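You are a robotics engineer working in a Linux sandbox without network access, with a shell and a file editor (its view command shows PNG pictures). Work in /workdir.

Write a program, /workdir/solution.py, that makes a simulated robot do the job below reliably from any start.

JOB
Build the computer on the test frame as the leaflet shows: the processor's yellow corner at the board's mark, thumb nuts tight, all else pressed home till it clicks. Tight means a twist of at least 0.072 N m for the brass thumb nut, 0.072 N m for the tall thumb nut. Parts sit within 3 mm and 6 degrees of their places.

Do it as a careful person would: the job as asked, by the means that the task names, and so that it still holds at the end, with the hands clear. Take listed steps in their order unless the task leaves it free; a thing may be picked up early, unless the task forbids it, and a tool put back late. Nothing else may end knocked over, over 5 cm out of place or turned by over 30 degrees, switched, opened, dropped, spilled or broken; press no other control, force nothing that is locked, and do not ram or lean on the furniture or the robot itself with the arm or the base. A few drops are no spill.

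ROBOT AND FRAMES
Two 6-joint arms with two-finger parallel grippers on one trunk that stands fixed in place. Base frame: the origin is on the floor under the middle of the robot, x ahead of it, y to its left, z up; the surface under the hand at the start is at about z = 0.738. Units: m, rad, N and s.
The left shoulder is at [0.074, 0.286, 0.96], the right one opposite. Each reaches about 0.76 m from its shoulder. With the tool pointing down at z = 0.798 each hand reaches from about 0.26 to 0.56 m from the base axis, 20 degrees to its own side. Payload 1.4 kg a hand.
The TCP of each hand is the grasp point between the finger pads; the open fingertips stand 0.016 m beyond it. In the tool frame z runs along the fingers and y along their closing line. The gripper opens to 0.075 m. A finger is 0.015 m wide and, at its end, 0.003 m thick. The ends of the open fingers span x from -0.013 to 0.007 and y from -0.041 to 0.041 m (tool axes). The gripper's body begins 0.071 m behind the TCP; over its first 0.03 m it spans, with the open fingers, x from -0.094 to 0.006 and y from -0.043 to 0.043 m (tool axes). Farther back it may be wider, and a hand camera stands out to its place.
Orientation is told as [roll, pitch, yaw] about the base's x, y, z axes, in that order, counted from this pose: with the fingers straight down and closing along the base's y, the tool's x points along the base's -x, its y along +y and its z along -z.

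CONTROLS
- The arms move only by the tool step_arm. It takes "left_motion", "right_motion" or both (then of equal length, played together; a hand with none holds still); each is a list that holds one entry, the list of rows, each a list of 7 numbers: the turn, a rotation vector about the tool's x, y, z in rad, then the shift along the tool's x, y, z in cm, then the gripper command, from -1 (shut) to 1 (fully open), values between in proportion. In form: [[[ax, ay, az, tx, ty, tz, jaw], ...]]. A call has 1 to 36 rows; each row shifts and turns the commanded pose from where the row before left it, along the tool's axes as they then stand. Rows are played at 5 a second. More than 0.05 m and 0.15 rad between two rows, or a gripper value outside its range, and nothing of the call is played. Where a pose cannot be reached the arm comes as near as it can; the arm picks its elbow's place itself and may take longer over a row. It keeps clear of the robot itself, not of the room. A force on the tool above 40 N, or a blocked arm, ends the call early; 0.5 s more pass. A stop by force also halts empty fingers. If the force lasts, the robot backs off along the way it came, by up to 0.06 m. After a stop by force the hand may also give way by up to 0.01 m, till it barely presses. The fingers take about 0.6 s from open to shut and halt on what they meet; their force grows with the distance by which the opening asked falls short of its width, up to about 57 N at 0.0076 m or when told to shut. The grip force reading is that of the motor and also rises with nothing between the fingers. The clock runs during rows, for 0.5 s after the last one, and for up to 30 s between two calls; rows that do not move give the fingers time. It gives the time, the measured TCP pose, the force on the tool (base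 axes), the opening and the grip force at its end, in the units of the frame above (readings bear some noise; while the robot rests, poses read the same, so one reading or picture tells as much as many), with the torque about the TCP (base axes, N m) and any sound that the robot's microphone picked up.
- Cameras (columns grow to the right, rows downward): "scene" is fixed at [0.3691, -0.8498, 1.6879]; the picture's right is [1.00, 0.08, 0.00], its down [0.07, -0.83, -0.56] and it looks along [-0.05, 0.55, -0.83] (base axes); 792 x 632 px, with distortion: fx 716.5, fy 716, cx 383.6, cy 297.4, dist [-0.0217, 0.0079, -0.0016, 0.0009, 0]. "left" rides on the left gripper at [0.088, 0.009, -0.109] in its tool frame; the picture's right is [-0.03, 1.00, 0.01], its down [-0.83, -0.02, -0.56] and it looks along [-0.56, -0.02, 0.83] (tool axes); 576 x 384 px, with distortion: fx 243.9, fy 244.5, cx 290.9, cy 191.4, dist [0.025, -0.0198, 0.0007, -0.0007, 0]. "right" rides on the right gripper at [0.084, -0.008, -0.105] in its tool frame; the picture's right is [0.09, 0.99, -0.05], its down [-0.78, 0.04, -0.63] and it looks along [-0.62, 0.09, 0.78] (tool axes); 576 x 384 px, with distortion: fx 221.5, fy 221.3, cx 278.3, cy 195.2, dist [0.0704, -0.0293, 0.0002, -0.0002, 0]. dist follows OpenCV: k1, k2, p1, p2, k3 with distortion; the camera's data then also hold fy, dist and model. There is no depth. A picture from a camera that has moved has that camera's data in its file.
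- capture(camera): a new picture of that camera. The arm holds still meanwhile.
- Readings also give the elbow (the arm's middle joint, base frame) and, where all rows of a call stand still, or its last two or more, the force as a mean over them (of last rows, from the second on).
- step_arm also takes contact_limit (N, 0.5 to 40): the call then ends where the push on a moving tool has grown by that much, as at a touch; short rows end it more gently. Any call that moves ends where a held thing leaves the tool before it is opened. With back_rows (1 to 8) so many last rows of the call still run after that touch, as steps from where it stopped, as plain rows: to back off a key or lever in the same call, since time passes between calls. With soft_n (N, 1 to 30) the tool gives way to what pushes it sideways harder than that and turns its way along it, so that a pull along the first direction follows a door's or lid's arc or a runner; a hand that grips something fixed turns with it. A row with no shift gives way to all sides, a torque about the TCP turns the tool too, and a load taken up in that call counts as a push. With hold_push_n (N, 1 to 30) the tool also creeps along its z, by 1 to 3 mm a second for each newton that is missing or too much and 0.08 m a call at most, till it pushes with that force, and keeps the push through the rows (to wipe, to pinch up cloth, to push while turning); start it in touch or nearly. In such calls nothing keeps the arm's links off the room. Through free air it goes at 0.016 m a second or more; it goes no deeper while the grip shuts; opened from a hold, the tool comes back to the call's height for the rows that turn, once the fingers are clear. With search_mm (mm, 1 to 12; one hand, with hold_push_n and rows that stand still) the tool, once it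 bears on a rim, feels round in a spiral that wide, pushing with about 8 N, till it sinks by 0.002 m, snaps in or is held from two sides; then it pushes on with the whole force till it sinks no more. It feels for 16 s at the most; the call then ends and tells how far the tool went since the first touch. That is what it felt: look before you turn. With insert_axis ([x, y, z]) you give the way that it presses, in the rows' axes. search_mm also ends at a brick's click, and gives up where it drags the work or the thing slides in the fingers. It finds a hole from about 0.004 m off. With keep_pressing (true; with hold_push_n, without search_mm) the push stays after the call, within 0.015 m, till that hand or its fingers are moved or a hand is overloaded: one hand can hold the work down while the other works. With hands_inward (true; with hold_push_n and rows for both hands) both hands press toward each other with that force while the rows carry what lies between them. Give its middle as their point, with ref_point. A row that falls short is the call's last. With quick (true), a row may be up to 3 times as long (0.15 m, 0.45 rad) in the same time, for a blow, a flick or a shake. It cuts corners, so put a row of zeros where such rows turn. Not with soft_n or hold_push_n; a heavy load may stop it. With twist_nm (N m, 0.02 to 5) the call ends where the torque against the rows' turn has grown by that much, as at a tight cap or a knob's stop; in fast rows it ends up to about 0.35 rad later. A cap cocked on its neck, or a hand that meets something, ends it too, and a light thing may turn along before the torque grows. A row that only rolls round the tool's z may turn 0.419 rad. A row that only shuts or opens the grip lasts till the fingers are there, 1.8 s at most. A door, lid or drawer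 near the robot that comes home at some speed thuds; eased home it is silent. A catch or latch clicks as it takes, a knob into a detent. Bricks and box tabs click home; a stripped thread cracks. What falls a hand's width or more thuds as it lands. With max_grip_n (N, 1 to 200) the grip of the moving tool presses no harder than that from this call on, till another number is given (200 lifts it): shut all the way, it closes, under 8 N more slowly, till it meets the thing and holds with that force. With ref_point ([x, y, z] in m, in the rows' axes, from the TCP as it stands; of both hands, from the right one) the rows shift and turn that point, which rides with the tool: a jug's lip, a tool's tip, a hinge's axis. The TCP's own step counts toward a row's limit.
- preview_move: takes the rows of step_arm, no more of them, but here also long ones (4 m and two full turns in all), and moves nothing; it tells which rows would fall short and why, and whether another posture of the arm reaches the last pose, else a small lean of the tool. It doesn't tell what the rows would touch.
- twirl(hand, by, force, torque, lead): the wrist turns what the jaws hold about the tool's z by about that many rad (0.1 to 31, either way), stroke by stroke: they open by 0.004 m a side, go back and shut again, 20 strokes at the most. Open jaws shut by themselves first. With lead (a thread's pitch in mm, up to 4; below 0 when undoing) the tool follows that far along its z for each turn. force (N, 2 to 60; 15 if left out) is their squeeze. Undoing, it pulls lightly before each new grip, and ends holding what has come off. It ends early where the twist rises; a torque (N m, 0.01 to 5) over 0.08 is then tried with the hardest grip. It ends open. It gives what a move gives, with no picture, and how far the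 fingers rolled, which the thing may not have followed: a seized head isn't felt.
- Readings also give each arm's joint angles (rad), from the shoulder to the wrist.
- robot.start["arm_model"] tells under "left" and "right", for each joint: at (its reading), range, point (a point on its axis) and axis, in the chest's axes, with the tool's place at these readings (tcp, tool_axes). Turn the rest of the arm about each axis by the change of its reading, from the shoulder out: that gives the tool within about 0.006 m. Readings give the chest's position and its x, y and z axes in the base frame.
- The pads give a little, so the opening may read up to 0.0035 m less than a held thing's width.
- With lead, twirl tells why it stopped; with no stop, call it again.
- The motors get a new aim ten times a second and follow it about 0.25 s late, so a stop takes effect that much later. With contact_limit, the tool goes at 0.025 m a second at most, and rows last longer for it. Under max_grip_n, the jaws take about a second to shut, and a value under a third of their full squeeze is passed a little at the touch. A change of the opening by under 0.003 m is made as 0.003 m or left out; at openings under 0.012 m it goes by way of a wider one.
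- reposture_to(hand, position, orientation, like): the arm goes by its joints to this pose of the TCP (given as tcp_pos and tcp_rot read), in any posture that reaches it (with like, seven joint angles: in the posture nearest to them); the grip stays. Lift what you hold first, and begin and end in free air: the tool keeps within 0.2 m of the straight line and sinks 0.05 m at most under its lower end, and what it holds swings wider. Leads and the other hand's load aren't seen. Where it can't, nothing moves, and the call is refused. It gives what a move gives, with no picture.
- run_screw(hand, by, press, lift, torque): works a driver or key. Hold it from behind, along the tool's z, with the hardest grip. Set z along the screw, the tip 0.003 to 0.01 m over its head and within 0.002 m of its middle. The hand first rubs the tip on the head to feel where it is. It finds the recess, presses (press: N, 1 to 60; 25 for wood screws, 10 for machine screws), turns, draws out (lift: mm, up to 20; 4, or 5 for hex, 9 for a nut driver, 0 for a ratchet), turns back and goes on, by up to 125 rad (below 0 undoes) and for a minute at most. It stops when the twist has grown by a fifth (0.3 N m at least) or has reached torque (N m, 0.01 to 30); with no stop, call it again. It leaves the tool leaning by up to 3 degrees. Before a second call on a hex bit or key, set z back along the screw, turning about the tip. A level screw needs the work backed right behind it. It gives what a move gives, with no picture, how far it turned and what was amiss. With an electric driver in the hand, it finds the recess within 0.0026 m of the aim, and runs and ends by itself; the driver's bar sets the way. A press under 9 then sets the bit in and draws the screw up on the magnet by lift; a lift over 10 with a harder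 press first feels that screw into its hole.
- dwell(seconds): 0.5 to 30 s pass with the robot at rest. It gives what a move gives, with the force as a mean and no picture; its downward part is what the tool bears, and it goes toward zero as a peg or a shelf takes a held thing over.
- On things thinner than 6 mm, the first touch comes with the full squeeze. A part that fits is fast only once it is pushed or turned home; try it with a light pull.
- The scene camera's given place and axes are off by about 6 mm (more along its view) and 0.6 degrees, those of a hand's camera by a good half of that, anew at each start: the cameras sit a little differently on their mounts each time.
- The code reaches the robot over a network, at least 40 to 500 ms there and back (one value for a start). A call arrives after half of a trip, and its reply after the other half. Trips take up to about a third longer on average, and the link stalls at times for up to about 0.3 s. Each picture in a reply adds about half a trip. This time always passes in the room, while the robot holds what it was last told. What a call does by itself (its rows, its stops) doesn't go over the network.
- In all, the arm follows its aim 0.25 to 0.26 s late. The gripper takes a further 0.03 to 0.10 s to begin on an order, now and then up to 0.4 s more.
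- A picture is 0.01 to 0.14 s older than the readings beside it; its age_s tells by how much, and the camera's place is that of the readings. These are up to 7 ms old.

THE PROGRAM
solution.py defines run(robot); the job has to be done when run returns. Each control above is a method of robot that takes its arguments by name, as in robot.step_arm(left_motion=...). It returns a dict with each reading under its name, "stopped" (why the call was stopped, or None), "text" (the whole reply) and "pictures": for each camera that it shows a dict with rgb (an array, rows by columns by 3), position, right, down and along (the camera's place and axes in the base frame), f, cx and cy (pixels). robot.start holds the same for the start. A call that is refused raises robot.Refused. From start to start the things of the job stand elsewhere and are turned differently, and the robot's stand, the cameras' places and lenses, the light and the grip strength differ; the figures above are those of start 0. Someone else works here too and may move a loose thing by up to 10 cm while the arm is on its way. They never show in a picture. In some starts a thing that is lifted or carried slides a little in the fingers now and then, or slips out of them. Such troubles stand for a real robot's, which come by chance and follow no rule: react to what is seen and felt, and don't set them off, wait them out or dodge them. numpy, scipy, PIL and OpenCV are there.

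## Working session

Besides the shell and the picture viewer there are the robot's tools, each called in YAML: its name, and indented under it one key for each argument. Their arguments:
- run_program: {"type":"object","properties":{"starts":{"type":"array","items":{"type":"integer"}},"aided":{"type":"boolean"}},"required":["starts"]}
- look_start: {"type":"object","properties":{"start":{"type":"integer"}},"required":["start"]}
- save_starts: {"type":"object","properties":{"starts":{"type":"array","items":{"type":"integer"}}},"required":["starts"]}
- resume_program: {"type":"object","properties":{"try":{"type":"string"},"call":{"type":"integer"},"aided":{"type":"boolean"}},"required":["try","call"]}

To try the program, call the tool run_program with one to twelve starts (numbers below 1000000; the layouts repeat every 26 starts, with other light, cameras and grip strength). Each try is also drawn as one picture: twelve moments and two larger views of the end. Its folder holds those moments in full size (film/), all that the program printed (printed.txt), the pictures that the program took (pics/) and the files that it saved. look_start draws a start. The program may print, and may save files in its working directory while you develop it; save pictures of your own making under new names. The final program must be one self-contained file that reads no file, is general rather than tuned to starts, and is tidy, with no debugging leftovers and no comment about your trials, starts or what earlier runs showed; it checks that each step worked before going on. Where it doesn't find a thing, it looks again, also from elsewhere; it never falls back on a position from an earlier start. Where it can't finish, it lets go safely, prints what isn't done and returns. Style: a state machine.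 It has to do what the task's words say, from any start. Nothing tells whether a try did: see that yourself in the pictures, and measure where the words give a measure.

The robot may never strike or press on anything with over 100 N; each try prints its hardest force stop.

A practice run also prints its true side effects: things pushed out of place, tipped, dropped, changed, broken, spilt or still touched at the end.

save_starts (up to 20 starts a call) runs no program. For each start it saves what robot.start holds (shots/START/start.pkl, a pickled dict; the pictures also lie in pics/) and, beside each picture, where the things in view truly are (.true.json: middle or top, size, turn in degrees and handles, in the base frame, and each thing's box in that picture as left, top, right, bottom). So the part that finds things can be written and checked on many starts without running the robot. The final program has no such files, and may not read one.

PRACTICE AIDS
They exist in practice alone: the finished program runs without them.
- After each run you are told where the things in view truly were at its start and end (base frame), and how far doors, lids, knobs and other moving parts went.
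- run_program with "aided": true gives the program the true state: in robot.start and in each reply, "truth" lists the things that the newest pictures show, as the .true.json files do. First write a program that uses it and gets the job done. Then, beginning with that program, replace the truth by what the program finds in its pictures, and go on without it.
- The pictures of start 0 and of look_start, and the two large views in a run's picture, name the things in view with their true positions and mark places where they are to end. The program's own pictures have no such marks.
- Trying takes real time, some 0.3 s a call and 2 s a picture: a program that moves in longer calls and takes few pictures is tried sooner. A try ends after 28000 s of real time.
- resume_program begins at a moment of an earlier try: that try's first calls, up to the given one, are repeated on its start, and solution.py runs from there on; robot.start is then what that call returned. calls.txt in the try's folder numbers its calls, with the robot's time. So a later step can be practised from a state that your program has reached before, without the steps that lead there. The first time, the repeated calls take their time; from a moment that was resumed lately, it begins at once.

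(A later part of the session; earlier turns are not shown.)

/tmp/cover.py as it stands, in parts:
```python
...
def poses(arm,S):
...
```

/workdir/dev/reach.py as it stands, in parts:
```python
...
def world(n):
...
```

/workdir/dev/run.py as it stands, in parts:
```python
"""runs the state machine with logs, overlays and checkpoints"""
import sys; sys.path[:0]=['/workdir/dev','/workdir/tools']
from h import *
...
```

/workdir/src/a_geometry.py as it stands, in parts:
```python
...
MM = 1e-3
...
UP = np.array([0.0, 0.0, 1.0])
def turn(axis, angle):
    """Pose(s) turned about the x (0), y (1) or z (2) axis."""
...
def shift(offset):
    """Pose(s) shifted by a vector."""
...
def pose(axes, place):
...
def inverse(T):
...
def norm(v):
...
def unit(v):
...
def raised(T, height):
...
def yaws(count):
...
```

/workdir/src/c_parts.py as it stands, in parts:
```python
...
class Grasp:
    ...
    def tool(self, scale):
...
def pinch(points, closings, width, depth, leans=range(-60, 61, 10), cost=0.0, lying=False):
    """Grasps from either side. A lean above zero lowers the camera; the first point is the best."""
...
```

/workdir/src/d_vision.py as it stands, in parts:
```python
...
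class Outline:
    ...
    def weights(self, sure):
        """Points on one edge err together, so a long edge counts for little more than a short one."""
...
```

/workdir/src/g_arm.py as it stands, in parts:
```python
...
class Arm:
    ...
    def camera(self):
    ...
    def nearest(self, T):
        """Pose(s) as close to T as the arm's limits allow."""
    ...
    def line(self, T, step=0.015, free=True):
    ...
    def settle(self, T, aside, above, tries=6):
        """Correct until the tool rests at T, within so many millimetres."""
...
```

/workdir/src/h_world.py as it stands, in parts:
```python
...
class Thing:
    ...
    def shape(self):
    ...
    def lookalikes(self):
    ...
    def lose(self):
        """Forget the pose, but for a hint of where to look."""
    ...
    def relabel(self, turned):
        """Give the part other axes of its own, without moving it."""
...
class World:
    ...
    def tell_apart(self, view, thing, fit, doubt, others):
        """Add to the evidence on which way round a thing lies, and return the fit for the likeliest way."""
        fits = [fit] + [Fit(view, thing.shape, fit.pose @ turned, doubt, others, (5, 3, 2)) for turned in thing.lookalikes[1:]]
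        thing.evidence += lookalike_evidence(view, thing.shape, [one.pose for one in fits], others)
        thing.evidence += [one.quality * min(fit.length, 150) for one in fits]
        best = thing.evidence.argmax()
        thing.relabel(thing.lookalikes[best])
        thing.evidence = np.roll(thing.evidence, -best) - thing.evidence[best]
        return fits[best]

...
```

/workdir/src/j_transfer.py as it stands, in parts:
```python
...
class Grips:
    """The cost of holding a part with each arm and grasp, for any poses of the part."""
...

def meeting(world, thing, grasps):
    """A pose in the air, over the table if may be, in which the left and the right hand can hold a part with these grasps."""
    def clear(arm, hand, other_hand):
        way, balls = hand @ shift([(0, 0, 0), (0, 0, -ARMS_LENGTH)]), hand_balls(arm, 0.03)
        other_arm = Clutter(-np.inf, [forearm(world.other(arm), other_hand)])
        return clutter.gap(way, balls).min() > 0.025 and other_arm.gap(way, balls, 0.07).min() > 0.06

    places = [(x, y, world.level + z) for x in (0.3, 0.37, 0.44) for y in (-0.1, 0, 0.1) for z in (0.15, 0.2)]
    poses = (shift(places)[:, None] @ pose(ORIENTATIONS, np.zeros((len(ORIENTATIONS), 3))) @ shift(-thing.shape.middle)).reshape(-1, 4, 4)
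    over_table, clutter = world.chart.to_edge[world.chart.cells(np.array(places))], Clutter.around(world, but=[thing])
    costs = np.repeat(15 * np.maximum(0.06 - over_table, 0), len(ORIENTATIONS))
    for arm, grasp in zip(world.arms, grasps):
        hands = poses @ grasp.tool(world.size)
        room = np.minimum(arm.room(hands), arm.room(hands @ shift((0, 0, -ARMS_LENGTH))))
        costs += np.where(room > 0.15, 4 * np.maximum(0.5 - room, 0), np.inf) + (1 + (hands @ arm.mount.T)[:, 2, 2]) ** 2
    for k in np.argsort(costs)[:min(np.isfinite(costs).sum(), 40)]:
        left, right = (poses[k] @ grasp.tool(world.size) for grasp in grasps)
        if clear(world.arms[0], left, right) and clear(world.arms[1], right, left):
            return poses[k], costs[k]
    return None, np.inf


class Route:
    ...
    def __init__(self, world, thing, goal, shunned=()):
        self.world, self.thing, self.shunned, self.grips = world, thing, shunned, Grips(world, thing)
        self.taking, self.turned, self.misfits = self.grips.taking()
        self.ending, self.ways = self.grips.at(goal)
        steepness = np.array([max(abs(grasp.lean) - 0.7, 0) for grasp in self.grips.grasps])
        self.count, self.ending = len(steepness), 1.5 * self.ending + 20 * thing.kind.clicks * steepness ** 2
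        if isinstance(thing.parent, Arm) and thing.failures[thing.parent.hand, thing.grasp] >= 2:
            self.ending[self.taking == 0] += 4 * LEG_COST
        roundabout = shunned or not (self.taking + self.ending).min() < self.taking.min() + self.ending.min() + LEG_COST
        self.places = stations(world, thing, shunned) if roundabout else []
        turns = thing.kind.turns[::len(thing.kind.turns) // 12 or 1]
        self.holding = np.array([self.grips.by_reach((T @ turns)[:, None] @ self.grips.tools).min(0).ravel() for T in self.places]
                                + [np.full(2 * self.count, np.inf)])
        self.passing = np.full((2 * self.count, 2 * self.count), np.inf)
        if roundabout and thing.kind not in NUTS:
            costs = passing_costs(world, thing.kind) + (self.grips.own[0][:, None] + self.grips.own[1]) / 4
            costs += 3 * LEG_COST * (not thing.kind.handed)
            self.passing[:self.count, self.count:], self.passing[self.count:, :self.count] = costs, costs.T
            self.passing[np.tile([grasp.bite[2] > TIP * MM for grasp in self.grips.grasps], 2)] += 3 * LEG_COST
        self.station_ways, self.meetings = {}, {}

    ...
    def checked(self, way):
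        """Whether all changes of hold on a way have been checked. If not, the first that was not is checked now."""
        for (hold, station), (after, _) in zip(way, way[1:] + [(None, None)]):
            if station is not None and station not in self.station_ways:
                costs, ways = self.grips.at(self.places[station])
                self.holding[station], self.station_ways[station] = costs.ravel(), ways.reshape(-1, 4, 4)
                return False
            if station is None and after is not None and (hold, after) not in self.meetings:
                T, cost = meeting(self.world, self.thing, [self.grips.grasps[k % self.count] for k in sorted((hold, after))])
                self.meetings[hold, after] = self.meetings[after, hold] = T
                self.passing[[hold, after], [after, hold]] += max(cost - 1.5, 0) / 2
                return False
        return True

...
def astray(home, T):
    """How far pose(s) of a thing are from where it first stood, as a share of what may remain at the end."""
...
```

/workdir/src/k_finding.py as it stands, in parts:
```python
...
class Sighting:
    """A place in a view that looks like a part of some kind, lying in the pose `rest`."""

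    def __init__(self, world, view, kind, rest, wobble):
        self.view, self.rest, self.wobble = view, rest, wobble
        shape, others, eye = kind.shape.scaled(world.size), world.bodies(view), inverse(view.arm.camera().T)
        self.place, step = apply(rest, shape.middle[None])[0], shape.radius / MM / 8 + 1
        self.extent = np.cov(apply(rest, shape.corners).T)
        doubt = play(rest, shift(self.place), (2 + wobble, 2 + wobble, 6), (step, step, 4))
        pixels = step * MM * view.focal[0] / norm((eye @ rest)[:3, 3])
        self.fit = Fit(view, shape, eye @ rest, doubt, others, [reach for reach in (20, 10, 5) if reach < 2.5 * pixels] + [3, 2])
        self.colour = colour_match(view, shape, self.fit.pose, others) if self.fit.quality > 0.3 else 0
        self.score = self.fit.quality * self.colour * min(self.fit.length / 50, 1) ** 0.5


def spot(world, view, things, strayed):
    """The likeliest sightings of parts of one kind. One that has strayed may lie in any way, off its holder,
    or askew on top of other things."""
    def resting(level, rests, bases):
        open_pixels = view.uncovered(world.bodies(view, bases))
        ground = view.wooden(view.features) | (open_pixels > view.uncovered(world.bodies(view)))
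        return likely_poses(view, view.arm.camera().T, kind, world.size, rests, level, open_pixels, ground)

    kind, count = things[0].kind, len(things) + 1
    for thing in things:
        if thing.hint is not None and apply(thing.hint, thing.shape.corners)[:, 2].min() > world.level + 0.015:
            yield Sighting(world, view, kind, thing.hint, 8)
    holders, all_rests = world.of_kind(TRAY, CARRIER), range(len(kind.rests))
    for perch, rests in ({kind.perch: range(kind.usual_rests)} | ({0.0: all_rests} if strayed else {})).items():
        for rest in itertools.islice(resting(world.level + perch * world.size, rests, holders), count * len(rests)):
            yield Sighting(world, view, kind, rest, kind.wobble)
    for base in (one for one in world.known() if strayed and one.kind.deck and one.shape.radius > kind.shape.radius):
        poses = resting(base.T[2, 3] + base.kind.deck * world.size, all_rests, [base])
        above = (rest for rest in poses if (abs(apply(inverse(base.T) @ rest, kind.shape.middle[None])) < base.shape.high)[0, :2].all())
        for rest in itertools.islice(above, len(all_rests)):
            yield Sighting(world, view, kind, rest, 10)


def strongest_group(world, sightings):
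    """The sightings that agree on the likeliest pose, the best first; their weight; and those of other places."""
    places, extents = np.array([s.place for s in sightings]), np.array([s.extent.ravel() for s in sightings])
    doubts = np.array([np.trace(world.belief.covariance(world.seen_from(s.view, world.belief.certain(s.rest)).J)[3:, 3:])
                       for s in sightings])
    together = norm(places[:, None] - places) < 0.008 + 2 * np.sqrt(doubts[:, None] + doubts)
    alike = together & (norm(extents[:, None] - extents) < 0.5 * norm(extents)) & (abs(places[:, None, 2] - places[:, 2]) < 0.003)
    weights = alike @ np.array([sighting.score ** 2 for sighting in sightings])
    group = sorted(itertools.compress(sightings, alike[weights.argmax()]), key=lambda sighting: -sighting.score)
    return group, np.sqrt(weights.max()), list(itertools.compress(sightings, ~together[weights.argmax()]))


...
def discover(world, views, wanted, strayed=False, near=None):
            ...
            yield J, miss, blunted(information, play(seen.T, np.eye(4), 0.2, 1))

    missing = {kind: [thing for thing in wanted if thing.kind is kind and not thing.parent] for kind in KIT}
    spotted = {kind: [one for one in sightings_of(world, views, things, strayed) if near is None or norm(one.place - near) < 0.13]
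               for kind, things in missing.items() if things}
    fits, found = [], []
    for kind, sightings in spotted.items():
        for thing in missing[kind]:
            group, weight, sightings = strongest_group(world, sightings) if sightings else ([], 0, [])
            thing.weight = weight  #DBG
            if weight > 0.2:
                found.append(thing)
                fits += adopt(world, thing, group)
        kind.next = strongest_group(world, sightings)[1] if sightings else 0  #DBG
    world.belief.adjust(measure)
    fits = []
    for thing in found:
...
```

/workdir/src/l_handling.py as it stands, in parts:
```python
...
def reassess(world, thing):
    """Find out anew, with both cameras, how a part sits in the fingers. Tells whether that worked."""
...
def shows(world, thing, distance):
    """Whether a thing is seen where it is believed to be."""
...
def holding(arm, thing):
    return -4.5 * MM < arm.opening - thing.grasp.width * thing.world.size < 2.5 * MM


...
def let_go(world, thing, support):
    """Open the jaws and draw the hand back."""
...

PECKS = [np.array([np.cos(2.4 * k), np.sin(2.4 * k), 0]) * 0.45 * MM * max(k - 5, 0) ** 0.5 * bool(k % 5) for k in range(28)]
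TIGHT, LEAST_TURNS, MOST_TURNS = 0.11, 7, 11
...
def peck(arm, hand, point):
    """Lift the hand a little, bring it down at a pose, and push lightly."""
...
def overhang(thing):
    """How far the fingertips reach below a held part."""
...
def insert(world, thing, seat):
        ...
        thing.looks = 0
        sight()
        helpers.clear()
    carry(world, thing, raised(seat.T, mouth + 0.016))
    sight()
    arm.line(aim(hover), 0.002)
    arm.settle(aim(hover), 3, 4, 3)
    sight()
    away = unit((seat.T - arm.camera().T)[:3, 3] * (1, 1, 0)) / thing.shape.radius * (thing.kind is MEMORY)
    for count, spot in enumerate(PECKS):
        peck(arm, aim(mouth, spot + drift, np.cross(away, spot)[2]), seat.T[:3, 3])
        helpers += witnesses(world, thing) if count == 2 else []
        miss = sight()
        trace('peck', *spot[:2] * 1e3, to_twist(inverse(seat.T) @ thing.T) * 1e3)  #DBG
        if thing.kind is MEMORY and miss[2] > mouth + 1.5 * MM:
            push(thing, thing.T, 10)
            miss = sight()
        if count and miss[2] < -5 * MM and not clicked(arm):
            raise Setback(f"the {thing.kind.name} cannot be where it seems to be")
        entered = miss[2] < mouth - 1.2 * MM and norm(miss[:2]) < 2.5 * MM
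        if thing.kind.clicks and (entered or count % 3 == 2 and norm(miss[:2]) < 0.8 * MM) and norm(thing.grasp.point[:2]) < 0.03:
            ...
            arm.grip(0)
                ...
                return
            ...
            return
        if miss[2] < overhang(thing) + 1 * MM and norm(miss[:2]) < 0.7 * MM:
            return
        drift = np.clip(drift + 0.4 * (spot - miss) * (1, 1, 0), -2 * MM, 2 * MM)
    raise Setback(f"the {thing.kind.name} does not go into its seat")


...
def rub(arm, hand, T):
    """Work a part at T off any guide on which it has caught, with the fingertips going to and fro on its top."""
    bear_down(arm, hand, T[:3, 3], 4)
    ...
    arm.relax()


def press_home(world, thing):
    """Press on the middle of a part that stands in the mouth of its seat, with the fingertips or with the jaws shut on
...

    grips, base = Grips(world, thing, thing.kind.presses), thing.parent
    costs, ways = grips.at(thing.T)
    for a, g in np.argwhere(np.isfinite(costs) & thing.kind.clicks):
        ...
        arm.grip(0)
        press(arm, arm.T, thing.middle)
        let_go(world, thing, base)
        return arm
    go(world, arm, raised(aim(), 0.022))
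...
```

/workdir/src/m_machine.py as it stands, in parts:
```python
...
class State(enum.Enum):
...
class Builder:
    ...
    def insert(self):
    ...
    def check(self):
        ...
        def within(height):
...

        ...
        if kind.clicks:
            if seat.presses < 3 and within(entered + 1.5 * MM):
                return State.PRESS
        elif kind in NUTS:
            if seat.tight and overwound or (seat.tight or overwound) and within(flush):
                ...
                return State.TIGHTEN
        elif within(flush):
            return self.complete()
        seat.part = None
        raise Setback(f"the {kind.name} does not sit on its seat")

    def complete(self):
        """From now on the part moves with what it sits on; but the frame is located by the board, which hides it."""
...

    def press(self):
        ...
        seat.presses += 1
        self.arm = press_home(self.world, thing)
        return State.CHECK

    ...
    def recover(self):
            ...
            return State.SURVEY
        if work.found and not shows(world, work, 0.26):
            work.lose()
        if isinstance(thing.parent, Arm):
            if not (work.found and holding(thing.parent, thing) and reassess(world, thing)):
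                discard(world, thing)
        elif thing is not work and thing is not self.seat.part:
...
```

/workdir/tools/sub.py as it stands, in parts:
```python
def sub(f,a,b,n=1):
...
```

```bash
cd /workdir && cat src/c_parts.py; cat tools/sub.py; cat tools/st.sh; cat tools/mk.sh
```

```text
# ---------------------------------------------------------------------------------------------
# The kit: how each part looks (mm at full size, standing as it is built in) and how it is held
# ---------------------------------------------------------------------------------------------

CORNERS = [(-1, -1), (1, -1), (1, 1), (-1, 1)]
STUDS = [(-78, -78), (78, -78), (78, 78), (-78, 56)]
POSTS = [(-50, 12), (40, 12)]


def frame_solids():
    solids = [box(105, 99.5, (8.1, 13.2), "slate"), box(45, (89.2, 97.3), film(13.2), "yellow")]
    for (x, y), (a, b) in zip(STUDS, CORNERS):
        solids += [rod(x, y, 3.6, (13.2, 25.2), "brass"), rod(x, y, (1.5, 1.1), (25.2, 35.5), "steel", 6),
                   rod(90 * a, 85 * b, 9, (0, 8.1), "black", 8)]
    return solids


def board_solids():
    solids = [box(85, 85, (0, 1.6), "green"),
              box(44.8, (63.5, 85), (1.6, 31.2), "mirror"), box(44.8, (63.5, 85), film(31.2), "steel"),
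              box(about(-5, 23.4), about(12, 23.4), (1.6, 4.5), "white"),
              box(about(-5, 17), about(12, 17), film(4.5), "gold"),
              prism([(-37, -20), (-28, -20), (-37, -11)], film(1.6), "yellow"),
              box(about(68.5, 2.8), about(16, 15), (1.6, 6.3), "white"),
              box(about(-73, 3.7), about(2, 23.2), (1.6, 8.4), "white"),
              box(about(-73, 1), about(2, 20.5), film(8.4), "black"),
              box(7.8, about(-78, 4), (1.6, 13.3), "mirror"), box(7.8, about(-78, 4), film(13.3), "steel"),
              box(6.3, about(-78, 2.5), film(13.3, 2), "mirror")]
    solids += [box(68.3, about(y, 3.8), (1.6, 8.3), "black") for y in (-36, -60)]
    solids += [rod(-4.3 + 10.55 * k, 52.1, 2.6, (1.6, 7.5), "steel", 8) for k in range(-3, 4)]
    for x, y in POSTS:
        solids += [rod(x, y, 4, (1.6, 12.5), "black"), rod(x, y, 1.5, (12.5, 24.5), "steel", 6)]
    for a, b in CORNERS:
        solids += [box((-5 + a * 13.1, -5 + a * 23.4), (12 + b * 20.6, 12 + b * 23.4), (4.5, 7.1), "white"),
                   box((-5 + a * 20.6, -5 + a * 23.4), (12 + b * 13.1, 12 + b * 20.6), (4.5, 7.1), "white")]
    return solids


def nut_solids(length, material):
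    return [rod(0, 0, 5.8, (0, 1.7), material), rod(0, 0, 4.15, (1.7, length - 11), material),
            rod(0, 0, 6.5, (length - 11, length), material), rod(0, 0, 1.7, (-0.02, length + 0.02), "shade", 8)]


def processor_solids():
    return [box(20, 20, (0, 1.6), "green"), box(16.85, 16.85, (1.6, 4.3), "mirror"),
            box(16.85, 16.85, film(4.3), "steel"),
            prism([(-15.8, -15.8), (-7, -15.8), (-15.8, -7)], film(4.3, 2), "yellow")]


def storage_solids():
    solids = [box(6.35, 16.6, (0, 5), "black"), box(11, 30, (5, 6.6), "green"), box(11, 28, (6.6, 8.6), "copper")]
    solids += [box((11 * a, 11.02 * a), 28, (6.6, 15), "mirror") for a in (-1, 1)]
    return solids + [box(about(5 * k, 1), 28, (8.6, 15), "copper") for k in range(-2, 3)]


def sink_solids():
    solids = [box(19, 19, (0, 7), "steel"), box(30.3, 30, (7, 30.3), "mirror"), box(30.3, 30, film(30.3), "fins")]
    solids += [rod(25 * a, 25 * b, (1.6, 1), (30.3, 36), "steel", 6) for a, b in CORNERS]
    for a in (-1, 1):
        solids += [box((19 * a, 53 * a), 7.8, (4.8, 6.4), "steel"), rod(45 * a, 0, 2.1, film(6.4), "shade", 8)]
    return solids


def fan_solids():
    return [box(30, 30, (0, 15), "black"), rod(0, 0, 25, film(15), "blades", 16), rod(0, 0, 11, film(15, 2), "orange")]


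def guard_solids():
    solids = [box(30, 30, (5.4, 10), "white"), box(26.5, 26.5, film(10), "shade"),
              box(1, 26.5, film(10, 10), "white"), box(26.5, 1, film(10, 10), "white")]
    for k, radius in enumerate((26, 20, 13.5, 7)):
        solids += [rod(0, 0, radius + 1, film(10, 2 * k + 2), "white", 20),
                   rod(0, 0, radius - 1, film(10, 2 * k + 3), "shade", 20)]
    for a, b in CORNERS:
        solids += [box((20.5 * a, 26.5 * a), (20.5 * b, 26.5 * b), film(10, 10), "white"),
                   rod(25 * a, 25 * b, (0.9, 1.5), (0, 5.4), "white", 6)]
    return solids


def memory_solids():
    return [box(66.7, 0.6, (0, 29.6), "green"), box(64, 3.45, (7, 31.5), "red"),
            box((-65, 7), 0.62, (0.3, 3.5), "gold"), box((10, 65), 0.62, (0.3, 3.5), "gold"),
            box((-58, -19.5), (-3.47, -3.45), (10, 26.5), "white")]


def card_solids():
    solids = [box(0.7, 34, (7.1, 46.2), "blue"), box(3.85, (-16, 6.4), (20.2, 42), "black"),
              box(5.9, (17.3, 34.9), (14.2, 30.1), "steel")]
    for start, end in ((-20, -10.2), (-7.8, 20)):
        solids += [box(0.7, (start, end), (0, 7.1), "blue"), box(0.72, (start + 1, end - 1), (0.6, 4.1), "gold")]
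    return solids


def stick_solids():
    return [box(6, 2.25, (0, 11), "steel"), box(8.05, 3.85, (11, 43), "yellow")]


def tray_solids():
    solids = [box(79.8, 49.9, (0, 3.4), "grey"),
              box(about(50, 10.4), about(-32.1, 6.9), (3.4, 12.6), "grey"), box(about(50, 6.3), about(-32.1, 2.5), film(12.6), "black")]
    for x, y, half, slit in ((0, 38.2, 69.5, 67), (0, 4.9, 69.5, 67), (-35, -32.1, 24.9, 21)):
        solids += [box(about(x, half), about(y, 4.8), (3.4, 10.2), "grey"), box(about(x, slit), about(y, 0.9), film(10.2), "black")]
    return solids


def carrier_solids():
    """Round, so as to cover the square carrier however it is turned under the processor."""
    return [rod(0, 0, 38, (0, 2.6), "black"), rod(0, 0, 18, (2.6, 11.1), "black")]


def shoulder_bar_solids():
    return [box((0, 155), about(80 * k, 40), (790, 850), "finger") for k in range(-5, 6)]


def finger_solids(opening):
    rings = [(14, -4.4, 6.6, 0, 2.5), (0, -16, 7.3, -0.1, 4.6), (-14, -28, 7.3, 0.6, 7.2), (-43, -70, 6.6, 4, 20)]
    solids = []
    for side in (-1, 1):
        corners = [[(x, side * (opening / MM / 2 + y), z) for x, y in ((x0, y0), (x1, y0), (x1, y1), (x0, y1))]
                   for z, x0, x1, y0, y1 in rings]
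        solids += [Solid(a, b, "finger") for a, b in zip(corners, corners[1:])]
    return solids


def palm_solids(opening):
    """Roughly, what else of a hand may hide things."""
    half = opening / MM / 2
    roots = [box((-90, 8), (side * (half - 1), side * (half + 28)), (-75, -39), "finger") for side in (-1, 1)]
    return roots + [box((-98, 8), 46, (-210, -58), "finger")]


class Grasp:
    """The jaws close on a point of the part. bite is where that point lies in the tool's axes: toward the corner
    of the fingertips that is lowest as the part is taken, standing or lying."""

    def __init__(self, point, closing, width, depth, lean, cost, lying):
        self.point, self.width, self.lean, self.cost = np.array(point) * MM, width * MM, lean, cost
        tipping = lean - lying * np.copysign(np.pi / 2, lean)
        self.bite = np.array([np.clip(2.7 * tipping, -1, 1) * (depth - 3) / 2 * (depth >= TIP) - 0.5, 0, depth]) * MM
        self.hand = closing @ turn(1, np.pi - lean) @ shift(-self.bite)

    def tool(self, scale):
        return shift(self.point * scale) @ self.hand


def pinch(points, closings, width, depth, leans=range(-60, 61, 10), cost=0.0, lying=False):
    """Grasps from either side. A lean above zero lowers the camera; the first point is the best."""
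    return [Grasp(point, closing @ side, width, depth, lean * DEG, cost + norm(np.subtract(point, points[0])) / 25, lying)
            for point in points for closing in closings for side in yaws(2) for lean in leans]


UPRIGHT, OVERTURNED = np.eye(4), turn(0, np.pi)
ON_X_FACES = [turn(1, -np.pi / 2), turn(1, np.pi / 2)]
ON_Y_FACES = [turn(0, -np.pi / 2), turn(0, np.pi / 2)]
ALONG_X, ALONG_Y, ALONG_Z = [turn(2, np.pi / 2)], [np.eye(4)], [turn(0, np.pi / 2)]
ACROSS_Z = [turn(2, np.pi / 2) @ turn(0, np.pi / 2)]
DEEP, MIDWAY, TIP, VERY_TIP, END = 4, 10, 12, 14, 16
ALL_ROUND, FINE = range(-140, 141, 10), range(-55, 56, 5)


class Kind:
    """A sort of part.

    turns: in how many ways round it fits its seat. lookalikes: turns about its middle that hardly change its
    outline. rests: how it is laid out; tumbles: how else it may lie after a fall; stable: the numbers of those
    of both in which it may be set down. perch: how high its holder keeps it (mm); wobble: how far it may tilt
    as it lies (degrees). squeeze: grip force (N). mouth: how far above its seat it meets its guides (mm).
    handed: whether it is thin and may pass from hand to hand. weight: in N, where it makes an arm sag.
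    deck: the height of a broad face on which a fallen part may come to lie (mm).
    """

    def __init__(self, name, solids, grasps=(), turns=1, lookalikes=(), rests=(UPRIGHT,), tumbles=(), stable=(0,),
                 perch=0.0, wobble=0.5, squeeze=30, mouth=0.0, clicks=True, handed=False, weight=0.0, deck=0.0):
        self.name, self.shape, self.grasps, self.stable = name, Shape(solids), list(grasps), stable
        self.turns, self.rests, self.usual_rests = yaws(turns), np.array([*rests, *tumbles]), len(rests)
        self.lookalikes = shift(self.shape.middle) @ np.array([UPRIGHT, *lookalikes]) @ shift(-self.shape.middle)
        self.perch, self.wobble, self.squeeze, self.mouth = perch * MM, wobble, squeeze, mouth * MM
        self.clicks, self.handed, self.weight, self.deck = clicks, handed, weight, deck * MM
        self.presses = pinch([(0, 0, self.shape.high[2] / MM)], yaws(24)[:12], 0, END, range(-30, 61, 10), 3 * handed)
        self.presses += [grasp for grasp in self.grasps if handed and norm(grasp.point[:2]) < 0.01]


def nut_kind(name, length, material):
    head = [(0, 0, length - 5.5)]
    grasps = (pinch(head, ALONG_Y, 12.8, MIDWAY, range(-30, 31, 10)) + pinch(head, ALONG_Y, 12.8, TIP, range(-135, 136, 5), 0.2, True)
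              + pinch([(0, 0, length / 2)], ALONG_Z, length, TIP, [0], 0.6))
    return Kind(name, nut_solids(length, material), grasps, turns=24, lookalikes=[OVERTURNED],
                rests=[ON_X_FACES[0], UPRIGHT], tumbles=[OVERTURNED], stable=(0, 1), wobble=1.5, squeeze=20, mouth=9,
                clicks=False)


FRAME = Kind("test frame", frame_solids(), [grasp for x, y in STUDS for grasp in pinch([(x, y, 20)], yaws(16)[:8], 7.2, MIDWAY)],
             lookalikes=yaws(4)[1:], wobble=0.05, squeeze=57, weight=2.6, deck=13.2)
BOARD = Kind("mainboard", board_solids(),
             pinch([(x, 74.2, 21) for x in (0, -30, 30)], ALONG_Y, 21.5, DEEP)
             + pinch([(x, -36, 6) for x in (0, -30, 30, -55, 55)], ALONG_Y, 7.6, TIP, cost=1.5)
             + [grasp for x, y in POSTS for grasp in pinch([(x, y, 8.5)], yaws(16)[:8], 8, MIDWAY, cost=2)],
             wobble=0.05, squeeze=57, mouth=10.3, clicks=False, weight=2.6, deck=3)
BRASS_NUT = nut_kind("brass thumb nut", 20, "brass")
TALL_NUT = nut_kind("tall thumb nut", 36, "black")
PROCESSOR = Kind("processor", processor_solids(), pinch([(x, 0, 1.4) for x in (0, -8, 8)], ALONG_Y, 40, VERY_TIP)
                 + pinch([(0, y, 1.4) for y in (0, -8, 8)], ALONG_X, 40, VERY_TIP),
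                 lookalikes=yaws(4)[1:], perch=11.2, squeeze=15, mouth=2.6, clicks=False)
STORAGE = Kind("storage module", storage_solids(), pinch([(0, y, 10.5) for y in (0, -20, 20)], ALONG_X, 22, MIDWAY)
               + pinch([(0, 0, 10)], ALONG_Y, 60, MIDWAY, cost=0.5), turns=2, mouth=4.5)
SINK = Kind("heat sink", sink_solids(), pinch([(0, 0, 22)], ALONG_X + ALONG_Y, 60.4, DEEP)
            + [grasp for way in yaws(4)[:2] for x in (-22, 22)
               for grasp in pinch(apply(way, [(x, 0, 23)]), [way], 60.4, MIDWAY, FINE, 1)],
            turns=2, squeeze=40, mouth=10.8, clicks=False, weight=1.0)
FAN = Kind("cooling fan", fan_solids(), pinch([(x, 0, 9) for x in (0, -12, 12, -24, 24)], ALONG_Y, 60, MIDWAY, FINE),
           turns=4, mouth=5.7)
GUARD = Kind("fan guard", guard_solids(), pinch([(x, 0, 8) for x in (0, -12, 12, -24, 24)], ALONG_Y, 60, VERY_TIP, FINE),
             turns=4, squeeze=20, mouth=5.4)
MEMORY = Kind("memory module", memory_solids(), pinch([(x, 0, 23) for x in (0, -25, 25)], ALONG_Y, 6.9, DEEP)
              + pinch([(x, 0, 25) for x in (0, -45, 45, -58, 58)], ALONG_Y, 6.9, MIDWAY, range(-65, 66, 10), 0.2)
              + [grasp for x in (-48, 48) for grasp in pinch([(x, 0, 15.7)], ACROSS_Z, 31.5, VERY_TIP, ALL_ROUND, 3, True)]
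              + [grasp for x in (-45, 45) for grasp in pinch([(x, 0, 19)], ALONG_Y, 6.9, DEEP, [-130, -110, -90, -70, 70, 90, 110, 130], 1)],
              lookalikes=yaws(2)[1:], tumbles=ON_Y_FACES, stable=(), perch=3.5, squeeze=40, mouth=6, handed=True)
STICK = Kind("boot stick", stick_solids(), pinch([(0, 0, 33)], ALONG_Y, 7.7, DEEP) + pinch([(0, 0, 33)], ALONG_X, 16.1, DEEP)
             + pinch([(0, 0, z) for z in (37, 14)], ALONG_X, 16.1, VERY_TIP, ALL_ROUND, 0.5, True),
             turns=2, tumbles=ON_Y_FACES[:1], stable=(0, 1), perch=3.5, mouth=10, handed=True)
CARD = Kind("network card", card_solids(), pinch([(0, -4, 34)], ALONG_X, 7.7, DEEP) + pinch([(0, -5, 36)], ALONG_X, 7.7, MIDWAY, cost=0.2)
            + [grasp for x in (-4, 4) for grasp in pinch([(x, 26.1, 22.1)], ALONG_Y + ALONG_Z, 16.8, VERY_TIP, ALL_ROUND, 1, True)],
            lookalikes=[turn(1, np.pi)], rests=ON_X_FACES, stable=(0, 1), wobble=5, mouth=6.5, handed=True)
TRAY = Kind("slotted stand", tray_solids(), pinch([(-35, -32.1, 7)], ALONG_X, 49.8, VERY_TIP, FINE)
            + pinch([(-35, -32.1, 7)], ALONG_Y, 9.6, VERY_TIP, cost=0.5) + pinch([(50, -32.1, 8)], ALONG_X, 20.8, VERY_TIP, FINE, 1),
            lookalikes=yaws(2)[1:], wobble=0.05, squeeze=40, deck=5)
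CARRIER = Kind("chip carrier", carrier_solids())
SHOULDER_BAR = Shape(shoulder_bar_solids())
NUTS = (BRASS_NUT, TALL_NUT)
KIT = [FRAME, BOARD, GUARD, CARD, FAN, STORAGE, SINK, TRAY, MEMORY, MEMORY, STICK, PROCESSOR, CARRIER,
       *[BRASS_NUT] * 4, *[TALL_NUT] * 2]
def sub(f,a,b,n=1):
    f=f if '/' in f else __import__('glob').glob(f'/workdir/src/{f}_*.py')[0]
    s=open(f).read(); assert a in s,(f,a); open(f,'w').write(s.replace(a,b,n))
#!/bin/bash
# stub without nuts that ends after seat $1
cat > /workdir/solution.py <<E
import sys; sys.path[:0]=['/workdir/dev']
from run import *
def run(robot): drive(robot,plan_hook([k for k in [0,5,6,7,10,11,12,13,14,15] if k<=$1]))
E
#!/bin/bash
python /workdir/dev/mock.py $1 t 2>&1 | grep "slide \|drag \|Trace\|Error\|:\|END\|stroke . [4-9][0-9]" | cut -c1-110 | tr -s ' ' | uniq -c | tr -s ' ' | sed 's/^ 1 //' | head -14 | tr '\n' '|' | sed "s/^/$1: /"; echo; rm -rf /tmp/mock$1
```

```bash
cd /workdir && cp -r src /tmp/src_061 && cat > /tmp/p.py <<'E'
import sys; sys.path.insert(0,'/workdir/tools')
from sub import sub
# 1
sub('j','def meeting(world, thing, grasps):','def meeting(world, thing, tools):')
sub('j','can hold a part with these grasps."""','can hold a part from these poses."""')
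sub('j','''    for arm, grasp in zip(world.arms, grasps):
        hands = poses @ grasp.tool(world.size)''','''    for arm, tool in zip(world.arms, tools):
        hands = poses @ tool''')
sub('j','left, right = (poses[k] @ grasp.tool(world.size) for grasp in grasps)','left, right = poses[k] @ tools')
sub('j','[self.grips.grasps[k % self.count] for k in sorted((hold, after))])','self.grips.tools[np.sort((hold, after)) % self.count])')
# 2
sub('l','''    return -4.5 * MM < arm.opening - thing.grasp.width * thing.world.size < 2.5 * MM''',
'''    """Whether the jaws stand as they should on a part. The processor is held well enough by its narrower lid, too."""
    return -(7.7 if thing.kind is PROCESSOR else 4.5) * MM < arm.opening - thing.grasp.width * thing.world.size < 2.5 * MM''')
sub('l','''        if miss[2] < overhang(thing) + 1 * MM and norm(miss[:2]) < 0.7 * MM:
            return
''','''        if (miss[2] < overhang(thing) + 1 * MM or thing.kind is PROCESSOR and count > 2) and norm(miss[:2]) < 0.75 * MM:
            return
        if norm((miss - spot)[:2]) > 3.5 * MM:
            arm.line(raised(arm.T, 0.01), 0.004, free=False)
            arm.settle(aim(hover), 2, 4, 3)
''')
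sub('m','''        elif within(flush):
            return self.complete()
''','''        elif within(flush):
            return self.complete()
        elif kind is PROCESSOR and seat.presses < 3 and within(kind.mouth + 1.5 * MM):
            return State.PRESS
''')
sub('c','''ALONG_X, 40, VERY_TIP),
''','''ALONG_X, 40, VERY_TIP)
                 + pinch([(0, 0, 2.4)], ALONG_X + ALONG_Y, 40, VERY_TIP, cost=1.5),
''')
sub('k','''    """A place in a view that looks like a part of some kind, lying in the pose `rest`."""

    def __init__(self, world, view, kind, rest, wobble):''','''    """A place in a view that looks like a part of some kind, lying in the pose `rest`. Where the part is expected,
    a good outline counts even if the colours do not show."""

    def __init__(self, world, view, kind, rest, wobble, expected=False):''')
sub('k','''        self.score = self.fit.quality * self.colour * min(self.fit.length / 50, 1) ** 0.5
''','''        self.colour = max(self.colour, 0.4) if expected and self.fit.quality > 0.5 else self.colour
        self.score = self.fit.quality * self.colour * min(self.fit.length / 50, 1) ** 0.5
        self.lift = (inverse(eye) @ self.fit.pose - rest)[2, 3]
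''')
sub('k','yield Sighting(world, view, kind, thing.hint, 8)','yield Sighting(world, view, kind, thing.hint, 8, expected=True)')
sub('k','''def strongest_group(world, sightings):
    """The sightings that agree on the likeliest pose, the best first; their weight; and those of other places."""
''','''def strongest_group(world, sightings, slack=np.inf):
    """The sightings that agree on the likeliest pose, the best first; their weight; and those of other places.

    slack: how far a part may seem to float or sink before that speaks against it."""
''')
sub('k','''    weights = alike @ np.array([sighting.score ** 2 for sighting in sightings])
    group = sorted(itertools.compress(sightings, alike[weights.argmax()]), key=lambda sighting: -sighting.score)
    return group, np.sqrt(weights.max()), list(itertools.compress(sightings, ~together[weights.argmax()]))
''','''    best = np.argmax(alike @ [sighting.score ** 2 / (1 + (sighting.lift / slack) ** 2) for sighting in sightings])
    group = sorted(itertools.compress(sightings, alike[best]), key=lambda sighting: -sighting.score)
    return group, norm([sighting.score for sighting in group]), list(itertools.compress(sightings, ~together[best]))
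''')
sub('k','group, weight, sightings = strongest_group(world, sightings) if','group, weight, sightings = strongest_group(world, sightings, 0.007 if strayed else np.inf) if')
# 3
sub('m','''        if work.found and not shows(world, work, 0.26):
            work.lose()
        if isinstance(thing.parent, Arm):
            if not (work.found and holding(thing.parent, thing) and reassess(world, thing)):
''','''        well_held = isinstance(thing.parent, Arm) and holding(thing.parent, thing) and reassess(world, thing)
        if work.found and not shows(world, work, 0.26):
            work.lose()
        if isinstance(thing.parent, Arm):
            if not (work.found and well_held):
''')
# 4
sub('c','mouth=10.8, clicks=False, weight=1.0','mouth=10.8, clicks=False, weight=1.6')
# 5
sub('l','''    away = unit((seat.T - arm.camera().T)[:3, 3] * (1, 1, 0)) / thing.shape.radius * (thing.kind is MEMORY)
    for count, spot in enumerate(PECKS):
        peck(arm, aim(mouth, spot + drift, np.cross(away, spot)[2]), seat.T[:3, 3])
''','''    away = unit((seat.T - arm.camera().T)[:3, 3] * (1, 1, 0))
    for count, spot in enumerate(PECKS + 0.8 * np.outer(PECKS @ away, away)):
        swing = np.cross(away, spot)[2] / thing.shape.radius * (thing.kind is MEMORY)
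        peck(arm, aim(mouth, spot + drift, swing), seat.T[:3, 3])
''')
sub('l','''PECKS = [np.array([np.cos(2.4 * k), np.sin(2.4 * k), 0]) * 0.45 * MM * max(k - 5, 0) ** 0.5 * bool(k % 5) for k in range(28)]''',
'''PECKS = np.array([turn(2, 2.4 * k)[:3, 0] * 0.45 * MM * max(k - 5, 0) ** 0.5 * bool(k % 5) for k in range(28)])''')
# 6
sub('j','''1.5 * self.ending + 20 * thing.kind.clicks * steepness ** 2
''','''1.5 * self.ending + 20 * thing.kind.clicks * steepness ** 2
        self.ending += 35 * (thing.kind is MEMORY) * steepness
''')
# 7
sub('l','def press_home(world, thing):','def press_home(world, thing, seat):')
sub('l','''    grips, base = Grips(world, thing, thing.kind.presses), thing.parent
''','''    grips = Grips(world, thing, thing.kind.presses)
''')
sub('l','''        press(arm, arm.T, thing.middle)
        let_go(world, thing, base)
''','''        if not press(arm, arm.T, thing.middle):
            upright = min(seat.T @ thing.kind.turns, key=lambda T: astray(thing.T, T))
            rub(arm, arm.nearest(upright @ inverse(thing.pose.T)), upright)
            press(arm, arm.T, thing.middle)
        let_go(world, thing, seat.base)
''')
sub('l','"""Work a part at T off any guide on which it has caught, with the fingertips going to and fro on its top."""','"""Work a part at T off any guide on which it has caught, with the fingertips going to and fro on it."""')
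sub('m','press_home(self.world, thing)','press_home(self.world, thing, seat)')
sub('m','''            if seat.presses < 3 and within(entered + 1.5 * MM):
                return State.PRESS
''','''            if within(entered + 1.5 * MM):
                return State.PRESS if seat.presses < 3 - kind.handed else self.start_over()
''')
sub('m','''    def complete(self):''','''    def start_over(self):
        """A part that will not be pressed home is taken out again."""
        print(f"check: the {self.thing.kind.name} does not click")
        self.seat.part, self.seat.setbacks = None, self.seat.setbacks + 1
        return State.PLAN

    def complete(self):''')
# 8
sub('c','''lookalikes=yaws(2)[1:], tumbles=ON_Y_FACES, stable=(), perch=3.5, squeeze=40, mouth=6, handed=True)''',
'''lookalikes=[turn(2, np.pi), *shift(7 * MM * UP) @ OVERTURNED @ yaws(2)], tumbles=ON_Y_FACES, stable=(), perch=3.5,
              squeeze=40, mouth=6, handed=True)''')
sub('h','''        thing.relabel(thing.lookalikes[best])
        thing.evidence = np.roll(thing.evidence, -best) - thing.evidence[best]
''','''        thing.relabel(ways[best])
        thing.evidence = thing.evidence[abs(ways[best] @ ways[:, None] - ways).sum((2, 3)).argmin(1)] - thing.evidence[best]
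''')
sub('h','''        best = thing.evidence.argmax()
''','''        best, ways = thing.evidence.argmax(), thing.lookalikes
''')
E
python /tmp/p.py; cat dev/run.py; grep -n "^UP\|^def norm\|^norm\|^def shift\|^def turn\|^def yaws" -A3 src/a_geometry.py
```

```text
"""runs the state machine with logs, overlays and checkpoints"""
import sys; sys.path[:0]=['/workdir/dev','/workdir/tools']
from h import *
import glob,json
class Proxy:
    def __init__(s,r,n=0): s.r=r; s.n=n; s.start=r.start; s.Refused=r.Refused; s.clock=r.start['clock']; s.truth=[]; s.peak=0
    def __getattr__(s,k):
        def f(**kw):
            s.n+=1; rep=getattr(s.r,k)(**kw); s.clock=rep.get('clock',s.clock)
            if k=='capture': s.truth=rep.get('truth',[]); print(s.n,json.dumps([[t['name'],t['centre'],t.get('yaw'),t.get('tilt')] for t in s.truth]),file=open('truth.txt','a'))
            else:
                x=[l[:200] for l in rep['text'].split('\n') if l and not l.startswith(('left_','right_','clock','chest','left joints','right joints','stops so far'))]
                if x: print('   !!',s.n,x)
            return rep
        return f
def trace(*a): print('  ',*[x.round(1) if isinstance(x,np.ndarray) else '%.1f'%x if isinstance(x,float) else x for x in a],flush=True)
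core.trace=trace; P=None
real_look,real_track=World.look,World.track
def look(w,arm):
    v=real_look(w,arm); v.n=P.n; return v
def track(w,v,t,*a,**k):
    r=real_track(w,v,t,*a,**k)
    v.log=getattr(v,'log',[])+[f'{t.kind.name[:5]}'+(' -' if r is None else f'{"" if r else " NO"} q{w.last[0].quality*100:.0f} s{w.last[1]:.0f}')]; w.view=v; return r
real_inspect=core.inspect
def logged(w,arm,things):
    v=w.view; print(f'     #{v.n}',arm.hand[0],'; '.join(v.log),flush=True)
    cv2.imwrite(f'o{v.n:03d}.jpg',draw(w,v,[t for t in things if t.found]))
def inspect(w,arm,*things):
    r=real_inspect(w,arm,*things); logged(w,arm,things); return r
core.logged=logged
World.look,World.track,core.inspect=look,track,inspect
real_take=Arm.take
def take_(a,rep):
    real_take(a,rep)
    if hasattr(a,'command') and P: c=joints_for(a.hand,a.command)[0]; i=lambda v:' '.join('%d'%x for x in (v*1e3).round()); print(P.n,a.hand[0],'q',i(a.q),'| lag',i(c-a.q),'| bias',i(a.bias),'| op %.1f F'%(a.opening*1e3),*rep[a.hand+'_force'],file=open('moves.txt','a'))
Arm.take=take_
class Pk(pickle.Pickler):
    def persistent_id(s,o):
        if isinstance(o,Kind): return ('k',o.name)
        if isinstance(o,Grasp): return next(('g',k.name,(k.grasps+k.presses).index(o)) for k in KIT if o in k.grasps+k.presses)
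        if isinstance(o,Proxy): return ('r',)
        if isinstance(o,(View,Fit)): return ('n',)
class Un(pickle.Unpickler):
    def find_class(s,m,n): return Setback if n=='Refused' else super().find_class(m,n)
    def persistent_load(s,p):
        if p[0]=='r': return P
        if p[0]=='n': return None
        k=next(k for k in KIT if k.name==p[1]); return k if p[0]=='k' else (k.grasps+k.presses)[p[2]]
DEFAULTS=dict(wobble=.5,calls=0,synced=-99,balked=[],seated=False,hint=None,stopped=False,home=None,wound=0,weight=0.,load_middle=np.zeros(3))
def restore(path):
    b,s=Un(open(path,'rb')).load()
    for a in b.world.arms:
        if hasattr(a,'wood'): a.woods=[a.wood]*10
    return b,s
def drive(robot,hook=None,verbose=True):
    global P
    P=Proxy(robot); t0=time.time()
    if type(robot).__name__=='Mock' and hasattr(robot,'ck_'):
        b,state=restore(robot.ck_); robot.w=b.world
        for a in b.world.arms: robot.T[a.hand]=a.command
        for o in b.world.things+b.world.arms+b.seats+[b]:
            for k,v in DEFAULTS.items(): o.__dict__.setdefault(k,v)
    elif robot.start['clock']>1:
        c=robot.start['clock']; q=robot.start['left_joint angles']+robot.start['right_joint angles']; best=None
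        for f in glob.glob('/workdir/runs/*/ck.txt'):
            for l in open(f):
                n,ck,*qq=map(float,l.split()); d=abs(np.array(qq)-q).max()*100+abs(ck-c)*.02
                if best is None or d<best[0]: best=d,f.replace('ck.txt',f'ck{int(n)}.pkl'),int(n)
        print('resume',best); b,state=restore(best[1]); P.n=best[2]
        for o in b.world.things+b.world.arms+b.seats+[b]:
            for k,v in DEFAULTS.items(): o.__dict__.setdefault(k,v)
    else: b,state=Builder(P),State.SURVEY
    b.mishaps=(Setback,P.Refused)
    try:
        while state is not State.DONE:
            for a in b.world.arms: a.reply={k:v for k,v in a.reply.items() if k!='pictures'}
            if not os.path.exists(f'ck{P.n}.pkl') and (robot.start['clock']<=1 or P.n>best[2]):
                Pk(open(f'ck{P.n}.pkl','wb')).dump((b,state))
                print(P.n,P.clock,*np.concatenate([np.insert(a.q*JOINT_SIGNS[a.hand]+JOINT_ZEROS,2,0) for a in b.world.arms]).round(4),file=open('ck.txt','a'))
            if hook: state=hook(b,state) or state
            if state is State.DONE: break
            print(f'@{P.n} t{P.clock:.0f} real{time.time()-t0:.0f} {state.name}',b.thing.kind.name if b.thing and state is not State.CHOOSE else '',getattr(b.thing,'note','') if state is State.TAKE else '',flush=True)
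            was=state; state=b.step(state)
            if was is State.FIND and b.thing.parent: print('   found',(b.thing.middle*1e3).round(),'up',b.thing.T[2,:3].round(1),'w%.2f c%.0f'%(b.thing.weight,b.thing.certainty))
            if was is State.SURVEY: print('   scale %.3f'%b.world.size,'missing',[t.kind.name for t in b.world.things if not t.parent])
    except Exception: traceback.print_exc(file=sys.stdout)
    print(f'END @{P.n} t{P.clock:.0f} real{time.time()-t0:.0f}','\n'*2500)
def layout_of(robot):
    from truth import truth
    c=lambda T:np.array([t['centre'][:2] for t in T if t['name']=='test frame']).ravel()
    return min(range(26),key=lambda n:abs(c(truth(n))-c(robot.start['truth'])).sum())
def plan_hook(only=None,stop=(),loose=(),limit=7):
    """only: numbers of the seats to do; loose: seats whose nuts are not tightened"""
    def hook(b,state):
        if state is State.SURVEY and only is not None:
            for k,s in enumerate(b.seats[:max(only)]): s.done|=k not in only
        if only is not None and b.seats[max(only)].done and max(only)<15: return State.DONE
        if state is State.TIGHTEN and b.seats.index(b.seat) in loose: b.seat.tight=True; b.seat.wound=12; return State.CHECK
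        if state in stop or b.seat.setbacks>=limit and state is not State.RECOVER: return State.DONE
    return hook
18:UP = np.array([0.0, 0.0, 1.0])
19-
20-
21:def turn(axis, angle):
22-    """Pose(s) turned about the x (0), y (1) or z (2) axis."""
23-    angle = np.asarray(angle, float)
24-    T = np.tile(np.eye(4), angle.shape + (1, 1))
--
32:def shift(offset):
33-    """Pose(s) shifted by a vector."""
34-    offset = np.asarray(offset, float)
35-    T = np.tile(np.eye(4), offset.shape[:-1] + (1, 1))
--
77:def norm(v):
78-    return np.sqrt(np.sum(np.square(v), -1))
79-
80-
--
102:def yaws(count):
103-    return turn(2, np.arange(count) * 2 * np.pi / count)
104-
105-
```

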